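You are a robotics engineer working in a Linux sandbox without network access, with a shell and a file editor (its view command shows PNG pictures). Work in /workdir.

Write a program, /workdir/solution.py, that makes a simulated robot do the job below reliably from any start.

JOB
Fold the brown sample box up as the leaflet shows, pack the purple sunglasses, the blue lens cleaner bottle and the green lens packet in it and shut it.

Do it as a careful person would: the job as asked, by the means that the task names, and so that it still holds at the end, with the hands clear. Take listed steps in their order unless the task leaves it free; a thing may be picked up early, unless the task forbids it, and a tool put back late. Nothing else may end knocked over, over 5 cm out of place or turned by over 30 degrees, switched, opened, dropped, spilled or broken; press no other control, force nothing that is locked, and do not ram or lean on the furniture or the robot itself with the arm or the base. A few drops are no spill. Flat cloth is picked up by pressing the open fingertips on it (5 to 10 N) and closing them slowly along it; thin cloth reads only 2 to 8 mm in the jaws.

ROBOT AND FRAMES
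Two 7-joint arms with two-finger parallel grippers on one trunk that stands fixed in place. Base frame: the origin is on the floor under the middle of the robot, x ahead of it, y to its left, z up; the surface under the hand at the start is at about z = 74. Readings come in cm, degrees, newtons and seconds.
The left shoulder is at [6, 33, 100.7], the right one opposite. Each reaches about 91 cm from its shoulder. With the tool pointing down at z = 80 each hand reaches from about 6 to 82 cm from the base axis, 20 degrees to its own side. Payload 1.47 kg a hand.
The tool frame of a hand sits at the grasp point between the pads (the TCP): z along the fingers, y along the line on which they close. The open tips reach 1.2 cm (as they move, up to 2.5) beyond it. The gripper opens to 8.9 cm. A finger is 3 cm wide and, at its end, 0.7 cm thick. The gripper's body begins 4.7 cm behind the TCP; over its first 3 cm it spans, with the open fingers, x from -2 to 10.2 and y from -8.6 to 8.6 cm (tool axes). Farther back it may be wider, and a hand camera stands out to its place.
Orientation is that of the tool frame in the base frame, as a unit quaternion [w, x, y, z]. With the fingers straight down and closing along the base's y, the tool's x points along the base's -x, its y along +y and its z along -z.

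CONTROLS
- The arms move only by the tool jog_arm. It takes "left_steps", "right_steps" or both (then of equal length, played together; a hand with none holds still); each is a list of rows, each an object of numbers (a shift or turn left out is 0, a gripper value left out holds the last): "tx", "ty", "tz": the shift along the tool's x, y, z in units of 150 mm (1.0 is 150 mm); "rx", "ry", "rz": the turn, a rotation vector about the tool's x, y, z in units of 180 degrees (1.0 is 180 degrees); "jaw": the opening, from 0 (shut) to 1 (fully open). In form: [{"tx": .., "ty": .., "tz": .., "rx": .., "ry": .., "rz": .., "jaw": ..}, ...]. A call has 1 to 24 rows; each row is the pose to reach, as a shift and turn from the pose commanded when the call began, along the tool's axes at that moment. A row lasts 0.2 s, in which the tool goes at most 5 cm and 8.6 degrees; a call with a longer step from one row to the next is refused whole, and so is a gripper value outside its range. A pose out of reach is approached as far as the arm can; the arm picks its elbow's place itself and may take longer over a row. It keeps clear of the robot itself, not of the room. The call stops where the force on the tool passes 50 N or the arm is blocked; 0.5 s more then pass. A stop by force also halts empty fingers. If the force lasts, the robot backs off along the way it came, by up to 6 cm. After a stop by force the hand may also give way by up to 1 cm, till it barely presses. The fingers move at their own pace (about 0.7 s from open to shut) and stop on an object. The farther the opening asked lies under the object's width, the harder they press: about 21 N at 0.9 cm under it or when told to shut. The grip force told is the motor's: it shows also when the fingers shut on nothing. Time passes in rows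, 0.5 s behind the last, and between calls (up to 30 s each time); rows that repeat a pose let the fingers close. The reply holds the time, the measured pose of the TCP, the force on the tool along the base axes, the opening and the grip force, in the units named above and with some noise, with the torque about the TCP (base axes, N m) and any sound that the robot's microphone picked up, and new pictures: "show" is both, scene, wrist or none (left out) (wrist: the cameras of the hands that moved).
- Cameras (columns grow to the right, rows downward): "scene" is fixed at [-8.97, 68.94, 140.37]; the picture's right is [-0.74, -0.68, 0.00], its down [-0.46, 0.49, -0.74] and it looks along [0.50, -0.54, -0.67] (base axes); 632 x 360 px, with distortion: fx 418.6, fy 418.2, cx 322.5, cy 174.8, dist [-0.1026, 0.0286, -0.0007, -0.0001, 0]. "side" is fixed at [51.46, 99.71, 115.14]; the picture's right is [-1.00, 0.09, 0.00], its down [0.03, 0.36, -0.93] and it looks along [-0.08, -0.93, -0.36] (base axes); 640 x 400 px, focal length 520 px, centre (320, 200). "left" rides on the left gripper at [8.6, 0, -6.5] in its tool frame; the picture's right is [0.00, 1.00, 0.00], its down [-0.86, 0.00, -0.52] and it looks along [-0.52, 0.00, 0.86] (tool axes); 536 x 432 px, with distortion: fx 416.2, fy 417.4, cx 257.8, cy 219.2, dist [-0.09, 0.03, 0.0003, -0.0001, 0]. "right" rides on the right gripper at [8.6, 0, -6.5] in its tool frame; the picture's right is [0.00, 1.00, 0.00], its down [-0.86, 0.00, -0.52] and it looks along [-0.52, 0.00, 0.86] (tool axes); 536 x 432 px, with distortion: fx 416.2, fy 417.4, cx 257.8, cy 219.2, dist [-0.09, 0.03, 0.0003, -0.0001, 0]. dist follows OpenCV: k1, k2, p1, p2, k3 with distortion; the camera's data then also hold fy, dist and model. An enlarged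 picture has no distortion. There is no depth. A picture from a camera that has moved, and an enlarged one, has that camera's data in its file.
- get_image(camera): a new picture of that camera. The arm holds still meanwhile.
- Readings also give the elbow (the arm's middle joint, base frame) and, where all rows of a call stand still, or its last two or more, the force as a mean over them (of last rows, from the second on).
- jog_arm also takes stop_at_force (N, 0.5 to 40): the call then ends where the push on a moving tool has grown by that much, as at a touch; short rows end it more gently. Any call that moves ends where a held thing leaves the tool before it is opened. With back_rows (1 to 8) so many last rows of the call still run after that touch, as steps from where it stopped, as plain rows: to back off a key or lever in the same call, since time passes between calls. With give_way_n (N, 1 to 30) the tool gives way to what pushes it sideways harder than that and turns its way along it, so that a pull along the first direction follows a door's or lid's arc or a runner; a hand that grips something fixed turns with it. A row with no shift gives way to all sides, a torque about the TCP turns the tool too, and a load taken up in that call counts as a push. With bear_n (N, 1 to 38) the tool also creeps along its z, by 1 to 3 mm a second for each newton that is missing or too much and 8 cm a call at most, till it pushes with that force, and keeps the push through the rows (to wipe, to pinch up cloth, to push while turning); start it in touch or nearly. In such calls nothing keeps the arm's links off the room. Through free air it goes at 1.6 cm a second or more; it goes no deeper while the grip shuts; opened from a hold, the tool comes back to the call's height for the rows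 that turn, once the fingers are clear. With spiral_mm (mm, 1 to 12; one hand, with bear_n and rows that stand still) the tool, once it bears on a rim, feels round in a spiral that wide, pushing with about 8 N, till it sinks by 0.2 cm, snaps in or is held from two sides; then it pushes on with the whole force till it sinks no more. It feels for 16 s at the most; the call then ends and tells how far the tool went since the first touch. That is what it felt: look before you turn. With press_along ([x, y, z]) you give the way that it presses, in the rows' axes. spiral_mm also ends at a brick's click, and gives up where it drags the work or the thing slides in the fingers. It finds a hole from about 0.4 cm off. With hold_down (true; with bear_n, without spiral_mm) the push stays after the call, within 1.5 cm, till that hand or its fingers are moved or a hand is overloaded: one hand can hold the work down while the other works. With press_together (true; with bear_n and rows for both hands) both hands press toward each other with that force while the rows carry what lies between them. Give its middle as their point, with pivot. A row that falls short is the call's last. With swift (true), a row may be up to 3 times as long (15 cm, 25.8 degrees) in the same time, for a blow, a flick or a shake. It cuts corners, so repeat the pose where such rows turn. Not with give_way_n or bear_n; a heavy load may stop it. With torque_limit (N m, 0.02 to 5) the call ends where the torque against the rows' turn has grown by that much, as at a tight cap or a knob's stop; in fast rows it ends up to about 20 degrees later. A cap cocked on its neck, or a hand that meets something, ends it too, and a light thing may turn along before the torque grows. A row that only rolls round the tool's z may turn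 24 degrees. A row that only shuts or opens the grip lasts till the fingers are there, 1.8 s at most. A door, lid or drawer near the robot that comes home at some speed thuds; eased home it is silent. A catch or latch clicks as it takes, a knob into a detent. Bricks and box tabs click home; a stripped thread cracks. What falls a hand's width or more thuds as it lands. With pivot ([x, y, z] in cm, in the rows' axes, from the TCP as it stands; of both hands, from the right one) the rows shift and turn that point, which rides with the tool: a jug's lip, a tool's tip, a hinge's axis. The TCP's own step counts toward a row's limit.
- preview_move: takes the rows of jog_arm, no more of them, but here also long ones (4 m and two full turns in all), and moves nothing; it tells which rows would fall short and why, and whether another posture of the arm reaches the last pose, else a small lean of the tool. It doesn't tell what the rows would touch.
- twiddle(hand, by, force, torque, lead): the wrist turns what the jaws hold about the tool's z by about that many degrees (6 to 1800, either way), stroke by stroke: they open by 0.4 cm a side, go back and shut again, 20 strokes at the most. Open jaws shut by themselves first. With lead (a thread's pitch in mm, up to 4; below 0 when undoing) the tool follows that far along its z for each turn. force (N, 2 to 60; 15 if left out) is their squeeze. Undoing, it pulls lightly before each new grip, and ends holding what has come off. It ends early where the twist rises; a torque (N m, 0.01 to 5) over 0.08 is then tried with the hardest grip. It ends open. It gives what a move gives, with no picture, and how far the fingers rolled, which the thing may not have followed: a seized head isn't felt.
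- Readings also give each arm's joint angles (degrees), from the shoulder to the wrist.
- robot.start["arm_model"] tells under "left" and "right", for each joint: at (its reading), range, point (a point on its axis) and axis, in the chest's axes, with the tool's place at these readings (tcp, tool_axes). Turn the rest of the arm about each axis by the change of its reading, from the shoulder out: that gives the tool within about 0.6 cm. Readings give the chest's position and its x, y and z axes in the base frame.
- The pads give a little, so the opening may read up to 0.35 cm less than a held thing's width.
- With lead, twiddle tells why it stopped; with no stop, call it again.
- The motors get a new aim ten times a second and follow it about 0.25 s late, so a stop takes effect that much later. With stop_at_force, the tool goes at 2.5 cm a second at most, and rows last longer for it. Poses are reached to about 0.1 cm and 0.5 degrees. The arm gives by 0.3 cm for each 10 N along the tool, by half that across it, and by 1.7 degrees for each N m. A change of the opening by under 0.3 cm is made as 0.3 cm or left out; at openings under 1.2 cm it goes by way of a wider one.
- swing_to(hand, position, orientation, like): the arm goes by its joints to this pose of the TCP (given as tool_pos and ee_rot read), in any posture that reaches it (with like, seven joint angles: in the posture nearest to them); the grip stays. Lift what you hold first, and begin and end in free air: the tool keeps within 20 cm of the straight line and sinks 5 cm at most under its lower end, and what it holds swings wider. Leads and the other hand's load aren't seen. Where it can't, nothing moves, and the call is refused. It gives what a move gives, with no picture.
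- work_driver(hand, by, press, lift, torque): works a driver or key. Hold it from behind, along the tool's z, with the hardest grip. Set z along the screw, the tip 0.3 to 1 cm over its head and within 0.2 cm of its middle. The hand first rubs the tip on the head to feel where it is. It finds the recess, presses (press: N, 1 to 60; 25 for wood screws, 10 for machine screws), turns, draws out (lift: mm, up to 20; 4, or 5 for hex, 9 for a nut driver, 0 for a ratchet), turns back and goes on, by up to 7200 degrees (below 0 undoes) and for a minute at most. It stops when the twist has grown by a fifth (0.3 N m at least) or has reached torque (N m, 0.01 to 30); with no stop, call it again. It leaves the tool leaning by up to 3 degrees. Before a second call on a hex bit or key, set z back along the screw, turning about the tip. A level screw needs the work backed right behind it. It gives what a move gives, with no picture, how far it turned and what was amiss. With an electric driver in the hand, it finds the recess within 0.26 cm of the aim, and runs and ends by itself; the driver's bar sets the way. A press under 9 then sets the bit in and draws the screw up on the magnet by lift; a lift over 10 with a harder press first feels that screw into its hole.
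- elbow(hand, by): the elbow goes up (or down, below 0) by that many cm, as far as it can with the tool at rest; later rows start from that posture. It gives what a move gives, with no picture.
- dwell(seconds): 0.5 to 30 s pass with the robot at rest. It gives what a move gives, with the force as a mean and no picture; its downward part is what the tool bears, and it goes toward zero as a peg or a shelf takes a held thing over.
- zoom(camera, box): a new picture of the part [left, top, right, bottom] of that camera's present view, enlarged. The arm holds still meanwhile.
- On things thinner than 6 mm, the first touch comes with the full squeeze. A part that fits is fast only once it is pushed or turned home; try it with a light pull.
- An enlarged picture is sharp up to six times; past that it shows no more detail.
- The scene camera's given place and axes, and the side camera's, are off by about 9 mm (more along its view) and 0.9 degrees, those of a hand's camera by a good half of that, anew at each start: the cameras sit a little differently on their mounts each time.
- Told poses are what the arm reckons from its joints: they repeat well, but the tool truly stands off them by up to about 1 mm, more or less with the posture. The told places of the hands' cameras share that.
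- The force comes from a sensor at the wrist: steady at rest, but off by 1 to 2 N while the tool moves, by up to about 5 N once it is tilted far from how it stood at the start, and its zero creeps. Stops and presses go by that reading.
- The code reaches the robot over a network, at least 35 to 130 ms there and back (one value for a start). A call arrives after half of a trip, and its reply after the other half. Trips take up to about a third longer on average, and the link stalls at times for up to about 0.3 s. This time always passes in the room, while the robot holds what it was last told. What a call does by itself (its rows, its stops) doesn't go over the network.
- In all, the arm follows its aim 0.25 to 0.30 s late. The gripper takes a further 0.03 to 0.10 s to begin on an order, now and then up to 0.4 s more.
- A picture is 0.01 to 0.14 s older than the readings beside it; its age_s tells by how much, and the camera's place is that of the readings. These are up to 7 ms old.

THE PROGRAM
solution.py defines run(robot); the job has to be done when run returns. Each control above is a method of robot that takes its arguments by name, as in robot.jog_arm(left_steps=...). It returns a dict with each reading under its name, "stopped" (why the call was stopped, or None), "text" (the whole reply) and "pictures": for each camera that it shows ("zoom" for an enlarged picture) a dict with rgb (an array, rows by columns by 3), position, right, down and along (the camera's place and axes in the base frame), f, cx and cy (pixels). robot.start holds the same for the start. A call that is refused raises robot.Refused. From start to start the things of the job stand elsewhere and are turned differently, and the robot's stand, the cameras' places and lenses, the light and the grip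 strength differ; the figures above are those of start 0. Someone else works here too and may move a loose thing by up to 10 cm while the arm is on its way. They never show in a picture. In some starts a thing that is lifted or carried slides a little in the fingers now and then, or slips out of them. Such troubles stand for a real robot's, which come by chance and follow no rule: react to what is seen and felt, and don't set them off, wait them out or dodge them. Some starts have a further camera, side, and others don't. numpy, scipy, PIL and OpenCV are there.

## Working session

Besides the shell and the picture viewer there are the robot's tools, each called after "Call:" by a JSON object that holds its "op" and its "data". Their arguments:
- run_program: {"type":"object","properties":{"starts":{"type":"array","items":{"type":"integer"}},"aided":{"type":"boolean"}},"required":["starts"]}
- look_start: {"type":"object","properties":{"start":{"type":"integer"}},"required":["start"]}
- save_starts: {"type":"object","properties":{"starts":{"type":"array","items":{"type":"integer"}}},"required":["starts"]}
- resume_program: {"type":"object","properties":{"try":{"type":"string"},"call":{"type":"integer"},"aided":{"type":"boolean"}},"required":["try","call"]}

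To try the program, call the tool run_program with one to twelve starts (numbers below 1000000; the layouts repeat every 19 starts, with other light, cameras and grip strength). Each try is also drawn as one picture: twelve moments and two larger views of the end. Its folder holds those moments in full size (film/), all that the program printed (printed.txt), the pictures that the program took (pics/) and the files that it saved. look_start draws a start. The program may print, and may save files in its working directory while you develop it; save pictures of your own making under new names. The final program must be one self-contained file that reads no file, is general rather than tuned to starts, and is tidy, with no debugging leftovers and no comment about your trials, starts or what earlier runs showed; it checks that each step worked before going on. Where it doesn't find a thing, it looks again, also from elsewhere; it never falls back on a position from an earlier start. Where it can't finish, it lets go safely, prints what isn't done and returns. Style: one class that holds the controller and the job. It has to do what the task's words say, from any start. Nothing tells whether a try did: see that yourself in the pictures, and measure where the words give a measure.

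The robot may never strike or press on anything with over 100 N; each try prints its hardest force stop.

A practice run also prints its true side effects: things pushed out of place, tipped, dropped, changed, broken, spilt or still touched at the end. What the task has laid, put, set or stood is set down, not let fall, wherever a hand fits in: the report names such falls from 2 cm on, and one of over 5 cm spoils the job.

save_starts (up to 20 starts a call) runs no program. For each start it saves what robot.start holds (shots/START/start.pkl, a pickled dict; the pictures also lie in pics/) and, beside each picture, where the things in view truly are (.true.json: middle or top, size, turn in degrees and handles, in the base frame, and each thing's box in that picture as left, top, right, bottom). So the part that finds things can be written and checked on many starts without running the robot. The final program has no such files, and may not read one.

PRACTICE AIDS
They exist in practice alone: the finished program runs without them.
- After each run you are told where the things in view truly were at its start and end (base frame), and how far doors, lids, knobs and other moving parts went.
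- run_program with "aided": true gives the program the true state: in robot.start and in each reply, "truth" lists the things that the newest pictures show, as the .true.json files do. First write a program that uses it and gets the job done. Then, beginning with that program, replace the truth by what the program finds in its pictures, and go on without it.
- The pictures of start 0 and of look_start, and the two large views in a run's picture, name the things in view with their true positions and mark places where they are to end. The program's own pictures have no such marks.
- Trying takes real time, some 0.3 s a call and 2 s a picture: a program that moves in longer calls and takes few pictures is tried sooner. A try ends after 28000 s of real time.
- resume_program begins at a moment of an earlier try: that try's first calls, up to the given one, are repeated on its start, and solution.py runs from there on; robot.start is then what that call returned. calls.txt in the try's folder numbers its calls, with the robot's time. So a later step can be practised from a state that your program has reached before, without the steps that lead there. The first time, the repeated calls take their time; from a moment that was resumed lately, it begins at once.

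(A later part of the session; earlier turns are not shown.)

```bash
cd /workdir && cat src/c_motion.py src/d_vision.py
```

```text
class BoxJob:
    """The controller of both arms and the job itself."""

    def __init__(self, robot):
        self.robot = robot
        self.state = dict(robot.start)
        self.arms = robot.start.get('arm_model')
        self.aim = {hand: self.measured(hand) for hand in HANDS}
        self.box = dict(x=0.0, y=0.0, z=TABLE_HEIGHT, yaw=-90.0, **dict.fromkeys(PANELS, 0.0))
        self.mount = {hand: np.zeros(6) for hand in HANDS}
        self.table_tint = {}
        self.table_edge = self.room_ahead = self.work = None
        self.locked = set()
        self.clicks = 0

    # ---------------------------------------------------------------- arms

    def call(self, control, **arguments):
        reply = getattr(self.robot, control)(**arguments)
        self.state.update(reply)
        for line in reply['text'].splitlines():
            if line.startswith('heard'):
                self.clicks += line.count('click')
        return reply

    def measured(self, hand):
        w, x, y, z = self.state[hand + '_ee_rot']
        return vec(*self.state[hand + '_tool_pos']), Rotation.from_quat([x, y, z, w]).as_matrix()

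    def opening(self, hand):
        return self.state[hand + '_width']

    def force(self, hand):
        return vec(*self.state[hand + '_contact_force'])

    def settle(self, *hands):
        """Count later moves from where the hands truly are."""
        for hand in hands:
            self.aim[hand] = self.measured(hand)

    def wait(self, seconds):
        self.call('dwell', seconds=seconds)

    def kinematics(self, hand, joints):
        """The tool's place and axes, and the Jacobian per degree, at these joint angles."""
        arm = self.arms[hand]
        rotation, shift = np.eye(3), np.zeros(3)
        points, axes = [], []
        for point, axis, at, angle in zip(arm['point'], arm['axis'], arm['at'], joints):
            points.append(rotation @ point + shift)
            axes.append(rotation @ axis)
            joint = turn(vec(*axis), angle - at)
            shift = shift + rotation @ (point - joint @ point)
            rotation = rotation @ joint
        tcp = rotation @ arm['tcp'] + shift
        jacobian = np.radians(np.vstack([np.cross(axes, tcp - points).T, 20 * np.transpose(axes)]))
        return tcp + self.state['chest position'], rotation @ np.transpose(arm['tool_axes']), jacobian

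    def posture(self, hand, position, rotation):
        """Joint angles for a pose with the elbow straight above the line from shoulder to wrist."""
        arm = self.arms[hand]
        low, high = np.transpose(arm['range'])
        wrist = position - 25 * rotation[:, 2] - arm['point'][0] - self.state['chest position']
        heading = np.degrees(np.arctan2(wrist[1], wrist[0])) * arm['axis'][0][2]
        found = []
        for roll in (-120, 0, 120):
            joints = vec(heading, 10, 0, 120, 0, 50, roll)
            for _ in range(60):
                tcp, axes, jacobian = self.kinematics(hand, joints)
                error = np.r_[position - tcp, 20 * Rotation.from_matrix(rotation @ axes.T).as_rotvec()]
                if np.abs(error).max() < 0.01:
                    break
                jacobian[:, 2] = 0
                change = jacobian.T @ np.linalg.solve(jacobian @ jacobian.T + 1e-3 * np.eye(6), error)
                joints = np.clip(joints + change * min(1, 15 / np.abs(change).max()), low, high)
            found.append((100 * np.abs(error).max() + abs(joints[4]) + 0.1 * abs(joints[6]), joints.tolist()))
        return min(found)[1]

    def swing(self, hand, pose):
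        """Go through free air by the joints, into a well-behaved posture."""
        position, rotation, opening = pose
        x, y, z, w = Rotation.from_matrix(rotation).as_quat().tolist()
        reply = self.call('swing_to', hand=hand, position=position.tolist(), orientation=[w, x, y, z],
                          like=self.posture(hand, position, rotation))
        self.settle(hand)
        if reply['stopped']:
            raise RuntimeError(f'the {hand} arm was stopped on its way')
        if opening is not None and abs(opening - self.opening(hand)) > 0.3:
            self.move({hand: [(None, None, opening)]})

    def rows(self, paths, step):
        """Cut the hands' paths, which are played together, into steps that fit in a row."""
        rows = {hand: [] for hand in paths}
        last = dict(self.aim)
        for index in range(max(map(len, paths.values()))):
            legs, count = {}, 1
            for hand, path in paths.items():
                position, rotation, opening = path[min(index, len(path) - 1)]
                shift = np.zeros(3) if position is None else position - last[hand][0]
                twist = np.zeros(3) if rotation is None else Rotation.from_matrix(last[hand][1].T @ rotation).as_rotvec()
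                legs[hand] = shift, twist, opening
                count = max(count, np.linalg.norm(shift) / step, np.degrees(np.linalg.norm(twist)) / 7.5)
            count = int(np.ceil(count - 1e-6))
            for hand, (shift, twist, opening) in legs.items():
                position, rotation = last[hand]
                for part in np.arange(1, count + 1) / count:
                    last[hand] = position + shift * part, rotation @ Rotation.from_rotvec(twist * part).as_matrix()
                    rows[hand].append((*last[hand], opening))
        return rows

    def steps(self, hand, rows):
        """Rows in the form that jog_arm takes."""
        origin, axes = self.aim[hand]
        steps = []
        for position, rotation, opening in rows:
            values = np.r_[axes.T @ (position - origin) / 15, Rotation.from_matrix(axes.T @ rotation).as_rotvec() / np.pi]
            steps.append(dict(zip(('tx', 'ty', 'tz', 'rx', 'ry', 'rz'), values.tolist())))
            if opening is not None:
                steps[-1]['jaw'] = float(np.clip(opening / FULL_OPEN, 0, 1))
        return steps

    def move(self, paths, step=4.0, carrying=False, **options):
        """Play {hand: poses}. Returns why the robot stopped early, or None.

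        Card that springs off a finger stops the robot like a dropped thing; unless carrying, it goes on.
        """
        rows = self.rows(paths, step)
        done, total, restarts = 0, len(next(iter(rows.values()))), 0
        while done < total:
            reply = self.call('jog_arm', **options,
                              **{hand + '_steps': self.steps(hand, rows[hand][done:done + 24]) for hand in rows})
            stopped = reply['stopped']
            if not (stopped or 'bear_n' in options or 'short' in reply['text']):
                self.aim.update({hand: rows[hand][:done + 24][-1][:2] for hand in rows})
                done += 24
                continue
            self.settle(*rows)
            row = re.search(r'row (\d+)', stopped or '')
            if row and 'held thing' in stopped and not carrying and restarts < 3:
                done, restarts = done + int(row.group(1)) - 1, restarts + 1
            elif stopped:
                return stopped
            else:
                done += 24
            if done < total:
                lead = self.rows({hand: [rows[hand][done]] for hand in rows}, step)
                rows = {hand: lead[hand] + rows[hand][done + 1:] for hand in rows}
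                done, total = 0, len(next(iter(rows.values())))
        return None

    def go(self, hand, *poses, **options):
        return self.move({hand: poses}, **options)

    def travel(self, hand, pose):
        """Go to a pose through free air: straight if the hand turns little, else by the joints."""
        if Rotation.from_matrix(self.aim[hand][1].T @ pose[1]).magnitude() > np.radians(100):
            self.swing(hand, pose)
        else:
            self.go(hand, pose)

    def frame(self):
        """The origin and axes of the box frame."""
        return vec(self.box['x'], self.box['y'], self.box['z']), turn(Z, self.box['yaw'])

    def pose(self, point, rotation, offset=None, opening=0):
        """The pose that brings a point of the tool, by default the tips' middle, to a point of the box frame."""
        origin, axes = self.frame()
        offset = reach(opening) * Z if offset is None else offset
        return origin + axes @ (point - rotation @ offset), axes @ rotation, opening

    def touch(self, hand, pose, force=2.5):
        """Move gently toward a pose until something is felt. Returns how far short of it the hand stopped."""
        self.settle(hand)
        self.go(hand, pose, step=0.3, stop_at_force=force)
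        return float(np.linalg.norm(self.measured(hand)[0] - pose[0]))

    def felt(self, hand, zero):
        """The force on a hand in the box frame, less an earlier reading."""
        return self.frame()[1].T @ (self.force(hand) - zero)

    def bear(self, hand, force, shift=0):
        """Press straight down with this force and keep pressing until the hand is moved again."""
        position, rotation = self.aim[hand]
        self.go(hand, *[(position + shift, None, None)] * 4, bear_n=force, hold_down=True, press_along=(-rotation[2]).tolist())

    def lift(self, *hands, by=9):
        self.move({hand: [(self.measured(hand)[0] + Z * height, None, None) for height in (0.3, by)] for hand in hands})
        self.settle(*hands)

    # ---------------------------------------------------------------- eyes

    def look(self, hand):
        """A picture from a hand's camera, undistorted, with masks of card and of bare table."""
        picture = self.call('get_image', camera=hand)['pictures'][hand]
        lens = np.array([[picture['f'], 0, picture['cx']], [0, picture.get('fy', picture['f']), picture['cy']], [0, 0, 1]])
        rgb = picture['rgb'].astype(np.float32)
        if picture.get('dist') is not None:
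            rgb = cv2.undistort(rgb, lens, vec(*picture['dist']))
        tints = tint(rgb)
        lit = cv2.blur(rgb.max(2), (3, 3)) > 62
        if hand not in self.table_tint:
            self.table_tint[hand] = self.commonest_tint(tints[lit])
        tints -= self.table_tint[hand]
        brown = tints @ CARD_TINT / (CARD_TINT @ CARD_TINT)
        other = np.abs(tints @ unit(vec(-CARD_TINT[1], CARD_TINT[0])))
        card = lit & (brown > 0.5) & (brown < 2) & (other < 0.15)
        table = lit & (np.abs(brown - 0.1) < 0.35) & (other < 0.035)
        if table.any():
            table &= rgb[..., 1] < min(245, 1.4 * np.median(rgb[table, 1]))
        return dict(hand=hand, lens=lens, rgb=rgb, tints=tints, position=vec(*picture['position']),
                    axes=np.array([picture['right'], picture['down'], picture['along']]).T,
                    lit=lit.astype(np.float32), card=card.astype(np.float32), table=table.astype(np.float32))

    @staticmethod
    def commonest_tint(tints):
        """The table's tint: the commonest one in the less brown half of a wide view."""
        tints = tints[tints[:, 0] <= np.median(tints[:, 0]) + 0.05]
        counts, first, second = np.histogram2d(*tints.T, bins=120, range=[(-0.6, 0.6)] * 2)
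        i, j = np.unravel_index(cv2.GaussianBlur(counts, (0, 0), 1.2).argmax(), counts.shape)
        return vec(first[i], second[j]) + 0.005

    def camera(self, view):
        """The place and axes of a view's camera, corrected for how it sits on its mount."""
        mount = self.mount[view['hand']]
        return (view['position'] + view['axes'] @ mount[:3],
                view['axes'] @ Rotation.from_rotvec(mount[3:], degrees=True).as_matrix())

    def project(self, view, points):
        position, axes = self.camera(view)
        local = (points - position) @ axes @ view['lens'].T
        return local[..., :2] / np.maximum(local[..., 2:], 0.5)

    def silhouette(self, view, box, scale=1):
        panels = list(corners(box).values())
        pixels = (self.project(view, np.concatenate(panels)) + 0.5) / scale - 0.5
        shape = tuple(size // scale for size in view['card'].shape)
        return draw(shape, np.split(pixels, np.cumsum([len(panel) for panel in panels])[:-1]))

    def overlap(self, views, box):
        """How much card, less bare table, the views show where the box is supposed to be."""
        total = 0
        for view in views:
            if 'coarse' not in view:
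                rows, columns = view['card'].shape
                view['coarse'] = cv2.resize(view['card'] - view['table'], (columns // 4, rows // 4),
                                            interpolation=cv2.INTER_AREA)
            total += float((self.silhouette(view, box, 4) * view['coarse']).sum())
        return total

    def align(self, views, box, strides):
        """Climb to the best overlap by changing the given values, in ever smaller strides."""
        best = self.overlap(views, box)
        for part in (1, 0.5, 0.25):
            for _ in range(12):
                before = best
                for key, stride in strides.items():
                    for change in (stride * part, -stride * part):
                        trial = {**box, key: box[key] + change}
                        score = self.overlap(views, trial)
                        if score > best + 3:
                            box, best = trial, score
                            break
                if best == before:
                    break
        return box, best

    def outline(self, view):
        """Points of the card that should stand out against the table, with their outward normals."""
        mask = self.silhouette(view, self.box).astype(np.float32)
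        names, points, pixels, normals = [], [], [], []
        for name, (rotation, shift) in fold(self.box).items():
            flat, directions = EDGES[name]
            faces = np.array([flat, flat + CARD * Z])
            seen = self.project(view, faces @ rotation.T + shift)
            run = self.project(view, (flat + 0.1 * directions) @ rotation.T + shift) - seen[0]
            across = run[:, ::-1] * (1, -1) / (np.linalg.norm(run, axis=1, keepdims=True) + 1e-9)
            for normal in (across, -across):
                outer = (seen * normal).sum(2).argmax(0), np.arange(len(flat))
                probe = sample(mask, seen[outer][:, None] + normal[:, None] * vec(-5, -2, 2, 4, 7)[:, None])
                keep = (probe[:, :2].min(1) > 0.5) & (probe[:, 2:].max(1) < 0.5)
                keep &= ((seen[outer] > 8) & (seen[outer] < vec(*mask.shape[::-1]) - 8)).all(1)
                names += [name] * int(keep.sum())
                points.append(faces[outer][keep])
                pixels.append(seen[outer][keep])
                normals.append(normal[keep])
        return np.array(names), np.concatenate(points), np.concatenate(pixels), np.concatenate(normals)

    def match_edges(self, view, search):
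        """Look across the expected outline for the step from card to table, this many pixels each way."""
        names, points, pixels, normals = self.outline(view)
        if not len(names):
            return None
        offsets = np.arange(-search - 6, search + 7)
        lines = pixels[:, None] + normals[:, None] * offsets[:, None]
        card, table, rgb = (sample(view[key], lines) for key in ('card', 'table', 'rgb'))
        middles, rows = np.arange(6, len(offsets) - 6), np.arange(len(names))[:, None]
        inside = card[:, middles[:, None] - np.arange(1, 6)].mean(2)
        outside = table[:, middles[:, None] + np.arange(1, 6)].mean(2)
        quality = np.minimum(inside, outside)
        best = (inside + outside - 0.3 * np.abs(offsets[middles]) / search).argmax(1)
        window = rgb[rows, middles[best][:, None] + np.arange(-5, 6)]
        chroma = window[..., 0] - window[..., 2] * (window[:, -2:, 0].sum(1) / (window[:, -2:, 2].sum(1) + 1))[:, None]
        covered = np.clip(chroma / np.maximum(chroma[:, :3].mean(1, keepdims=True), 1), 0, 1)
        shift = offsets[middles][best] + covered[:, 3:9].sum(1) - 2.5
        found = quality[rows[:, 0], best] > 0.65
        wrong = ~found & ((table[:, 6 + search - 3] > 0.5) | (card[:, 6 + search + 4] > 0.5) & (table.max(1) > 0.5))
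        return dict(view=view, names=names[found], points=points[found], normals=normals[found],
                    targets=(pixels + normals * shift[:, None])[found], wrong=names[wrong])

    def misses(self, matches):
        """How many pixels each matched edge point is from where the model has it."""
        placed = fold(self.box)
        errors = []
        for match in matches:
            points = np.zeros_like(match['points'])
            for name in set(match['names']):
                chosen = match['names'] == name
                points[chosen] = match['points'][chosen] @ placed[name][0].T + placed[name][1]
            errors.append(((self.project(match['view'], points) - match['targets']) * match['normals']).sum(1))
        return np.concatenate(errors)

    def fit(self, views, spread, searches=(14, 6, 3), calibrate=False):
        """Fit the values named in spread, which tells how far off each may be, to the card's edges.

        With calibrate, the cameras' mounts are fitted too. Returns the share of edges that agree.
        """
        hands = sorted({view['hand'] for view in views}) if calibrate else []
        prior = vec(*[self.box[key] for key in spread], *[0] * 6 * len(hands))
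        sigma = vec(*spread.values(), *[0.5, 0.5, 0.5, 0.6, 0.6, 0.6] * len(hands))
        values = np.concatenate([prior[:len(spread)], *[self.mount[hand] for hand in hands]])

        def errors(trial):
            self.box.update(zip(spread, trial.tolist()))
            self.mount.update(zip(hands, trial[len(spread):].reshape(-1, 6)))
            return self.misses(matches)

        for search in searches:
            matches = [match for match in (self.match_edges(view, search) for view in views) if match]
            if sum(len(match['names']) for match in matches) < 12:
                return 0.0
            for _ in range(3):
                now = errors(values)
                slopes = np.array([(errors(values + nudge) - now) * 100 for nudge in np.diag(sigma / 100)]).T
                weights = 0.5 / (1 + (now / (0.4 * search)) ** 2)
                values = values - sigma * np.linalg.solve(slopes.T @ (slopes * weights[:, None]) + np.eye(len(values)),
                                                          slopes.T @ (now * weights) + (values - prior) / sigma)
            now = errors(values)
        return float((np.abs(now) < 2.5).sum() / (len(now) + sum(len(match['wrong']) for match in matches)))

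    def top_view(self, views, key):
        """Where on the table's plane any of the views has this mask set."""
        return np.max([sample(view[key], self.project(view, GRID + Z * self.box['z'])) for view in views], 0) > 0.5

    def covered(self, views):
        """The share of card among the card and bare table that the views show where the box should be."""
        masks = [self.silhouette(view, self.box) > 0 for view in views]
        card, table = (sum(float(view[key][mask].sum()) for view, mask in zip(views, masks)) for key in ('card', 'table'))
        return card / (card + table + 1)

    def track(self, views, fresh=()):
        """Find the box near where it was, and the panels named as fresh at whatever angle they stand."""
        before = self.box
        loose = [name for name in PANELS if name in fresh or before[name] and name not in self.locked]
        for stride in (0.5, 4):
            box, _ = self.align(views, before, dict(x=stride, y=stride, yaw=2 * stride))
            for name in fresh:
                box = max(({**box, name: angle} for angle in range(0, 131, 10)),
                          key=lambda trial: self.overlap(views, trial) - 0.1 * abs(trial[name] - before[name]))
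            self.box = dict(self.align(views, box, dict(x=0.5, y=0.5, yaw=1, **dict.fromkeys(loose, 8)))[0])
            if self.fit(views, dict(x=1, y=1, yaw=2, **dict.fromkeys(loose, 8))) > 0.75:
                return True
        self.box = before
        return False

    def inspect(self, *fresh):
        """Look at the box from above with both hands, and from farther off if it is not where it was."""
        for point in (vec(13, 4, 24), vec(22, 4, 38), vec(17, -2, 34)):
            for hand in sorted(HANDS, key=lambda hand: -SIDE_OF[hand] * (self.box['y'] - self.aim[hand][0][1])):
                sx = SIDE_OF[hand]
                self.travel(hand, self.pose(point * (sx, 1, 1), down(sx * X), opening=FULL_OPEN))
            self.settle(*HANDS)
            if self.track([self.look(hand) for hand in HANDS], fresh):
                return
        raise RuntimeError('the box was lost from sight')
```

```bash
cd /workdir && cat src/e_place.py src/f_tray.py
```

```text
    # ---------------------------------------------------------------- laying the blank out

    def find_blank(self, views):
        """Find the flat blank, wherever it lies and however it is turned."""
        card = cv2.erode(self.top_view(views, 'card').astype(np.uint8), np.ones((15, 15), np.uint8))
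        count, _, stats, middles = cv2.connectedComponentsWithStats(card)
        if count < 2:
            return False
        column, row = middles[1 + stats[1:, cv2.CC_STAT_AREA].argmax()]
        middle = GRID[int(row), int(column)]
        trials = []
        for yaw in range(-270, 90, 30):
            x, y, _ = middle - turn(Z, yaw) @ (5 * Y)
            trials.append(self.align(views, {**self.box, 'x': x, 'y': y, 'yaw': yaw}, dict(x=2, y=2, yaw=10)))
        self.box = max(trials, key=lambda trial: trial[1])[0]
        self.box['yaw'] = wrap(self.box['yaw'] + 90) - 90
        return self.fit(views, dict(x=2, y=2, yaw=5), (20, 12, 6, 3), calibrate=True) > 0.8

    def survey(self):
        """Look over the whole table from both sides and find the blank. Returns the views."""
        for x, inward in ((45, 0), (50, 10), (40, 15)):
            self.swing('left', (vec(x, 52 - inward, self.box['z'] + 42), down(Y), FULL_OPEN))
            self.swing('right', (vec(45, inward - 25, self.box['z'] + 42), down(-Y), FULL_OPEN))
            views = [self.look(hand) for hand in HANDS]
            if self.find_blank(views):
                return views
        raise RuntimeError('the flat box was not found')

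    def obstacles(self, views):
        """Find the table's front edge. Returns the cells of the table that are taken by other things."""
        bare = self.top_view(views, 'table')
        own = draw(bare.shape, [(panel[:, 1::-1] - GRID[0, 0, 1::-1]) / CELL for panel in corners(self.box).values()])
        own = cv2.dilate(own, np.ones((5, 5), np.uint8)) > 0
        others = self.top_view(views, 'lit') & ~bare & ~own
        votes = (bare.astype(float) - (~bare & ~own))[:, np.abs(GRID[0, :, 1] - 20) < 30].sum(1)
        self.table_edge = float(GRID[np.cumsum(votes)[:int(45 / CELL)].argmin(), 0, 0] + CELL / 2)
        others &= GRID[..., 0] > self.table_edge + 1.5
        return cv2.morphologyEx(others.astype(np.uint8), cv2.MORPH_OPEN, np.ones((3, 3), np.uint8)) > 0

    def work_place(self, taken):
        """Where the blank is folded: beside the tray, its front over the table's edge, its lid to the back."""
        beside = taken & (GRID[..., 0] < self.table_edge + 43) & (GRID[..., 1] < self.box['y'] - 3)
        return vec(max(self.table_edge + 15.6, 36.5), GRID[beside][:, 1].max(initial=-3) + 18, -90)

    def drag_path(self, taken, goal):
        """Poses (x, y, yaw) that take the blank to the goal by the shortest way that is clear."""
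        room = cv2.distanceTransform((~taken & (GRID[..., 0] > self.table_edge - 7)).astype(np.uint8), cv2.DIST_L2, 5) * CELL
        outline = np.concatenate([points[::2] for points, _ in EDGES.values()]) @ (1, 1j, 0)
        start = vec(self.box['x'], self.box['y'], self.box['yaw'])

        def cost(path):
            points = path[:, :1] + 1j * path[:, 1:2] + outline * np.exp(1j * np.radians(path[:, 2:]))
            cells = (np.stack([points.imag, points.real], -1) - GRID[0, 0, 1::-1]) / CELL
            gaps = sample(room, np.clip(cells, 0, vec(*room.shape[::-1]) - 1)).min(1)
            steps = np.linalg.norm(np.diff(path * (1, 1, 0.2), axis=0), axis=1)
            return float(steps @ (1 + 5 * np.maximum(2.2 - gaps[1:], 0) ** 2) + 300 * max(min(gaps[0], 1.2) - gaps.min(), 0))

        vias = [(start + goal) / 2] + [start + (goal - start) * (along, along, turned) + (dx, dy, 0)
                                       for along in (0, 0.5, 1) for turned in (0, 0.5, 1)
                                       for dx in (-4, 0, 4) for dy in (0, 3, 6, 10, 14)]
        return min((np.vstack([np.linspace(start, via, 13), np.linspace(via, goal, 13)[1:]]) for via in vias), key=cost)

    def drag(self, path):
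        """Slide the blank along the path under two pressing fingers. Returns without moving it if it has gone."""
        path = path[np.abs(path[:, 2] - path[0, 2]) <= 56]
        middle = (path[0, 2] + path[-1, 2]) / 2

        def finger(hand, place, height):
            outward = -SIDE_OF[hand] * Y
            rotation = down(outward, outward, 18)
            point = vec(*place[:2], self.box['z'] + CARD + height) + 11.5 * turn(Z, place[2] - middle) @ outward
            return point - rotation @ tip(rotation, -Z), rotation, 0

        self.move({hand: [finger(hand, path[0], 14), finger(hand, path[0], 2.5)] for hand in HANDS})
        if self.covered([self.look(hand) for hand in HANDS]) > 0.93:
            zero = {hand: self.force(hand) for hand in HANDS}
            felt = {hand: self.touch(hand, finger(hand, path[0], -1.5)) - 1.5 for hand in HANDS}
            self.move({hand: [finger(hand, path[0], felt[hand] - 0.5)] * 3 for hand in HANDS})
            depth = {hand: np.clip(6.5 / max(self.felt(hand, zero[hand])[2], 1), 0.3, 1.1) for hand in HANDS}
            lag = path[-1] - path[len(path) // 2]
            length = np.linalg.norm(lag * (1, 1, 0.2))
            lag *= min(0.25 + 0.6 * length, 1.3) / length
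            self.move({hand: [finger(hand, place, felt[hand] - depth[hand]) for place in [path[0], *path[::2], path[-1] + lag]]
                       for hand in HANDS}, step=1.5)
            self.note('dragged')
        self.lift(*HANDS, by=14)

    def lay_out(self):
        """Bring the blank to the work place, and learn there how the cameras sit on the hands."""
        for _ in range(7):
            views = self.survey()
            taken = self.obstacles(views)
            self.work = goal = self.work_place(taken)
            miss = vec(self.box['x'], self.box['y'], self.box['yaw']) - goal
            self.note('miss', miss, goal)
            if -0.8 < miss[0] < 1.5 and -1 < miss[1] < 2.5 and abs(miss[2]) < 4:
                for point, camera in ((vec(12, 12, 27), vec(0.26, 0.97, 0)), (vec(13, 3, 24), X)):
                    self.move({hand: [self.pose(point * (sx, 1, 1), down(camera * (sx, 1, 1)), opening=FULL_OPEN)]
                               for hand, sx in SIDE_OF.items()})
                    views += [self.look(hand) for hand in HANDS]
                if self.fit(views, dict(x=1, y=1, yaw=2), (20, 10, 5, 3), calibrate=True) > 0.8:
                    ahead = self.obstacles(views[:2]) & (GRID[..., 0] > goal[0] + 20) & (np.abs(GRID[..., 1] - goal[1]) < 10)
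                    self.room_ahead = GRID[ahead][:, 0].min(initial=100)
                    return
            else:
                self.drag(self.drag_path(taken, goal))
        raise RuntimeError('the flat box could not be laid out for folding')

    # ---------------------------------------------------------------- folding the tray of the box

    def pin(self, hand, point, toward, lean):
        """Press the floor down at a point, with no push to the side. Returns whether the way was free."""
        rotation = down(toward, toward, lean)
        above, near, on = (self.pose(point + Z * (CARD + height), rotation, tip(rotation, -Z)) for height in (12, 1, 0))
        self.travel(hand, above)
        if self.go(hand, near):
            return False
        self.settle(hand)
        zero = self.force(hand)
        inward = unit((self.arms[hand]['point'][0] - on[0]) * (1, 1, 0))
        self.go(hand, on, (on[0] - 0.8 * Z + 0.3 * inward, None, None), step=0.4)
        self.bear(hand, 28, (self.force(hand) - zero) * (1, 1, 0) / 20)
        return True

    def hold_floor(self, hand, point, toward=None, lean=22):
        """Pin the floor down with one hand while the other, from above, checks that the box has stayed."""
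        for _ in range(3):
            before = dict(self.box)
            if (self.pin(hand, point, SIDE_OF[hand] * X if toward is None else toward, lean)
                    and self.fit([self.look(OTHER[hand])], dict(x=0.3, y=0.3, yaw=0.6), (8, 4)) > 0.7):
                return
            self.box = before
            self.lift(hand, by=14)
            self.inspect()
        raise RuntimeError('the box could not be held down')

    def fold_side(self, hand):
        """Raise a side wall by its edge and bend it well past upright, so that it stays standing."""
        outward, name = SIDE_OF[hand] * X, f'{hand} side'

        def nose(distance, height, lean=0):
            rotation = down(Y, outward, lean)
            return self.pose(distance * outward + height * Z, rotation, tip(rotation, -outward))

        self.go(hand, nose(14.6, 12), nose(14.6, 1))
        zero = self.force(hand)
        level = self.touch(hand, nose(14.6, -1), 2) - 1
        self.go(hand, nose(14.6, level + 0.4))
        self.settle(hand)
        if self.box[name] < 6:
            self.go(hand, nose(14.2, level - 0.1), nose(13.0, level - 0.1), step=0.4)
            radius = 3.88 - np.clip((10 - self.felt(hand, zero) @ outward) / 14, -0.2, 0.4)
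            self.note('push', level, radius, self.felt(hand, zero))
            self.go(hand, *[nose(9.12 + radius * cos(angle), level + 4.2 * sin(angle)) for angle in (0, 2, 5, 10, 15, 22, 30, 35)])
            caught = self.felt(hand, zero) @ outward > 4
            self.note('prised', name, self.felt(hand, zero))
            self.go(hand, nose(12.8, level + 1), nose(15, level + 1), nose(14.3, level + 0.1))
            if not caught:
                return self.go(hand, nose(15, 14))

        def rising(angle):
            distance = 9.12 + 4.53 * cos(angle) + 0.15 * sin(angle) - np.interp(angle, [10, 45, 90], [0.45, 0.3, 0.1])
            return nose(distance, level + max(0.1, 4.53 * sin(angle) - 0.15 * cos(angle) - 0.5), angle / 9)

        def bending(angle):
            return nose(9.12 + 3.7 * cos(angle) + 0.15 * sin(angle), 0.15 + 3.7 * sin(angle) - 0.15 * cos(angle), 15)

        self.go(hand, *map(rising, (8, 14, 22, 30, 40, 50, 60, 70, 80, 90)), *map(bending, np.linspace(95, 162, 9)))
        self.note('bent', name, f'{hand} front ear', f'{hand} back ear', self.felt(hand, zero))
        self.wait(6)
        self.go(hand, *map(bending, np.linspace(162, 60, 8)), nose(12.5, 3.5, 15), nose(12.5, 14, 15))
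        self.box.update({name: 88.0, f'{hand} front ear': -18.0, f'{hand} back ear': -18.0})

    def fold_ear(self, hand, end):
        """Sweep an ear round its upright crease and squeeze it toward its side wall, which the other finger backs."""
        sx, sy, name = SIDE_OF[hand], 1 if end == 'back' else -1, f'{hand} {end} ear'
        clearance = 0.8 + 4.6 * max(cos(self.box[f'{hand} side']), 0)

        def behind(angle, gap=0, rise=0):
            rotation = turn(-X, 11 * (sy < 0)) @ down(Y, sx * X, np.interp(angle, [45, 85], [9, 0]))
            radius, height = np.interp(angle, [40, 130], [4.3, 3.2]), np.interp(angle, [70, 120], [1.1, 2])
            along, across = vec(sin(angle), cos(angle)), vec(-cos(angle), sin(angle))
            thickness = (np.array([(0, -1.5), (0.6, -1.5), (1.28, -0.75), (1.28, 0.75)]) @ -across).max()
            inward, onward = radius * along + (CARD / 2 + thickness + gap) * across
            onward += 0.7 * (sy < 0) * np.interp(angle, [40, 80, 95, 130], [0, 1, 1, 0.3])
            opening = max(inward + 0.25 + np.interp(angle, [100, 125], [clearance, 0]), 1.4)
            return self.pose(vec(sx * (9.12 - inward), sy * (7.1 + onward), height + rise), rotation,
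                             vec(0, -sx * opening / 2, reach(opening)), opening)

        first, last = min(self.box[name], 65) - 5, 158 if end == 'back' else 142
        self.go(hand, behind(first, 1.5, 7), behind(first, 1.5), *map(behind, np.linspace(first, 85, 9)), behind(85))
        self.note('ear85', name, f'{hand} side')
        self.go(hand, *map(behind, np.linspace(95, last, 7)))
        self.note('ear', name, f'{hand} side')
        self.wait(6)
        self.go(hand, *map(behind, np.linspace(last, 70, 8)), behind(70, 0.5), behind(70, 0.5, 7))
        self.box[name] = 0.6 * last

    def fold_sides(self):
        for hand in HANDS:
            for _ in range(4):
                self.hold_floor(OTHER[hand], -3.9 * SIDE_OF[hand] * X, lean=15)
                self.fold_side(hand)
                self.lift(OTHER[hand], by=14)
                self.inspect(f'{hand} side')
                if self.box[f'{hand} side'] > 65:
                    break
            else:
                raise RuntimeError(f'the {hand} side wall does not stand')

    def fold_ears(self):
        for hand in HANDS:
            ends = ['front', 'back']
            for _ in range(3):
                self.hold_floor(OTHER[hand], -3 * SIDE_OF[hand] * X)
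                for end in ends:
                    self.fold_ear(hand, end)
                self.lift(*HANDS, by=10)
                self.inspect(*[f'{hand} {end} ear' for end in ends])
                ends = [end for end in ends if self.box[f'{hand} {end} ear'] < (85 if end == 'back' else 76)]
                if not ends:
                    break
            else:
                raise RuntimeError(f'an ear of the {hand} side wall is not folded in')

    def pinch(self, hand, point, rotation):
        """Take hold of a standing wall from above."""
        self.travel(hand, self.pose(point + 10 * Z, rotation, opening=4.5))
        self.go(hand, self.pose(point, rotation, opening=4.5))
        self.go(hand, self.pose(point, rotation))

    def slide(self, hand, point, rotation, place):
        """Slide the box by its pinched wall to a place (x, y, yaw)."""
        poses = []
        for between in np.linspace([self.box[key] for key in ('x', 'y', 'yaw')], place, 5)[1:].tolist():
            self.box.update(zip(('x', 'y', 'yaw'), between))
            poses.append(self.pose(point + 0.1 * Z, rotation))
        self.go(hand, *poses, step=1.5)

    def let_go(self, hand, opening=4.5):
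        self.go(hand, (None, None, opening))
        self.lift(hand, by=10)

    def lift_front(self):
        """Raise the front panels by their edge, which lies just beyond the table's, with one finger's pad."""
        def pad(angle, gap=0, rise=0):
            rotation = down(-X, -Y, np.interp(angle, [0, 20], [8, 16]))
            press, depth = np.interp(angle, [0, 10, 30, 60], [0.65, 0.8, 0.6, 0.3]) - gap, np.interp(angle, [15, 45], [0.75, 1.5])
            edge = vec(0.8, press - 7.4 - 9.7 * cos(angle) - 0.15 * sin(angle), 0.15 + 9.7 * sin(angle) + rise)
            return self.pose(edge, rotation, vec(0, -FULL_OPEN / 2, reach(FULL_OPEN) - depth), FULL_OPEN)

        first = self.box['front']
        self.swing('right', pad(first, 1.2, 12))
        self.go('right', pad(first, 1.2, 1.5))
        rise = self.touch('right', pad(first, 1.2), 2)
        self.go('right', pad(first, 1.2, rise), pad(first, 0, rise), step=0.3)
        self.note('set', rise, 'front', 'rim', 'inner')
        self.go('right', *[pad(first + angle, 0, rise) for angle in (0.5, 1, 1.8, 2.8, 4, 6, 9, 13, 18)])
        self.note('rising', 'front', 'rim', 'inner')
        self.go('right', *map(pad, np.linspace(first + 22, first + 36, 4)))
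        self.note('rising', 'front', 'rim', 'inner')
        self.go('right', *map(pad, np.linspace(first + 43, 80, 6)))
        self.note('risen', 'front', 'rim', 'inner')
        self.wait(3)
        self.go('right', *map(pad, (70, 60, 50, 40)), pad(35, 2), pad(35, 2, 8))
        self.box['front'] = 40.0

    def astride(self, y, z, opening=0):
        """The right hand over the front wall, with the pad that is nearer to the lid at this place."""
        return self.pose(vec(5, y - opening / 2, z), down(-X), opening=opening)

    def roll_front(self):
        """Stand the front wall up and roll its inner half over the ears, till its tabs meet the floor."""
        def rising(angle, gap=0, rise=0):
            press = np.interp(angle, [10, 45, 75, 90], [0.4, 0.3, 0.17, 0.78]) - gap
            return self.astride(press - 8.68 - 9.7 * cos(angle) - 0.15 * sin(angle),
                                9.7 * sin(angle) - 0.15 * cos(angle) - np.interp(angle, [60, 90], [2, 0.7]) + rise)

        def tipping(angle):
            return self.astride(4.5 * sin(angle) - 8 - 0.15 * cos(angle), 4.68 + 4.5 * cos(angle) + 0.15 * sin(angle))

        def lowering(angle):
            radius = np.interp(angle, [10, 55], [3.3, 3.9])
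            y = radius * cos(angle) + 0.15 * sin(angle) - 6.75
            return self.astride(y, 4.65 - radius * sin(angle) + 0.15 * cos(angle), 7.55 + y + max(0.6 - angle / 100, 0))

        names = ('front', 'rim', 'inner', 'right side', 'left front ear', 'right front ear')
        first = self.box['front'] - 4
        self.travel('right', rising(first, 2, 10))
        self.go('right', rising(first, 2), *map(rising, np.linspace(first, 75, 6)), *map(rising, (80, 85, 90)))
        self.note('risen', *names)
        self.go('right', *map(tipping, (8, 15, 22, 30, 40, 50, 60, 70, 78)),
                *[self.astride(-3.55, 5.75, opening) for opening in (1.2, 2.4, 3.6, 4.8, 4.8)])
        self.note('tipped', *names)
        self.go('right', *map(lowering, (0, 10, 20, 30, 40, 50, 58, 64, 64)))
        self.note('low', *names)

    def close_front(self):
        """Pinch the two walls together while rising, which eases the tabs over the floor."""
        for _ in range(3):
            self.go('right', *[self.astride(gap - 7.7, z, gap)[:2] + (gap - 0.5,)
                               for gap, z in ((2.5, 1.2), (2.3, 1.35), (2.0, 1.5), (1.7, 1.65))], step=0.15)
            self.go('right', *[self.astride(-6.6, z, 1.1)[:2] + (0,) for z in (1.8, 2.3, 2.3, 1.9)], step=0.15)
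            self.note('shut', 'front', 'rim', 'inner', self.opening('right'))
            if self.opening('right') < 1.25:
                return
            self.go('right', *[self.astride(-5.1, z, 2.5) for z in (1.9, 1.9, 1.1)])

    def press_rim(self):
        """Press the pinched front wall's rim and ease the pinch, so that the tabs click into their slots."""
        rotation, clicks = down(Y, -X, 50), self.clicks
        above = self.pose(vec(-15, -3, 10), rotation)
        rim = [self.pose(vec(x, -6.9, z), rotation, tip(rotation, -Z))
               for x, z in ((-11, 7), (-7, 5.8), (-7, 4.7), (-7, 4.4), (-7, 4.1))]
        self.go('left', above, *rim[:2])
        self.settle('left')
        self.go('left', *rim[2:], step=0.2)
        for opening in (1.3, 1.6, 0, 1.3):
            self.go('right', *[(None, None, opening)] * 3)
            self.note('ease', self.clicks, 'front', 'rim', 'inner')
            if self.clicks >= clicks + 2:
                break
        self.go('left', *rim[1::-1], above)

    def fold_front(self):
        place, wall = vec(self.table_edge + 15.6, self.work[1], -90), vec(9.12, 0, 2)
        grip = vec(-3.5, 4.5, 0), unit(vec(-1, 1, 0)), 30
        for _ in range(4):
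            if abs(self.box['x'] - place[0]) > 0.4 or abs(self.box['y'] - place[1]) > 3 or abs(self.box['yaw'] + 90) > 2.5:
                self.pinch('right', wall, down(Y))
                self.slide('right', wall, down(Y), place)
                self.let_go('right')
                self.inspect()
            self.hold_floor('left', *grip)
            self.lift_front()
            self.lift('left', by=14)
            self.inspect('front')
            if self.box['front'] > 22:
                break
        else:
            raise RuntimeError('the front wall could not be raised')
        self.hold_floor('left', *grip)
        self.roll_front()
        clicks = self.clicks
        for again in range(3):
            if again:
                self.pin('left', *grip)
                self.go('right', *[self.astride(-5.1, z, 2.5) for z in (1.9, 1.9, 1.1)])
            self.close_front()
            self.lift('left')
            self.press_rim()
            if self.clicks >= clicks + 2:
                break
        self.let_go('right', 3.6)
        self.box.update({'front': 89.5, 'rim': 88, 'inner': 91, 'left side': 89.5, 'right side': 89.5,
                         'left front ear': 90, 'right front ear': 90})
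        self.locked |= {'rim', 'inner', 'left side', 'right side', 'left front ear', 'right front ear'}
        self.inspect('front')
        if self.box['front'] < 80:
            raise RuntimeError('the front wall did not lock in its slots')
        self.box['front'] = 89.5
        self.locked.add('front')
```

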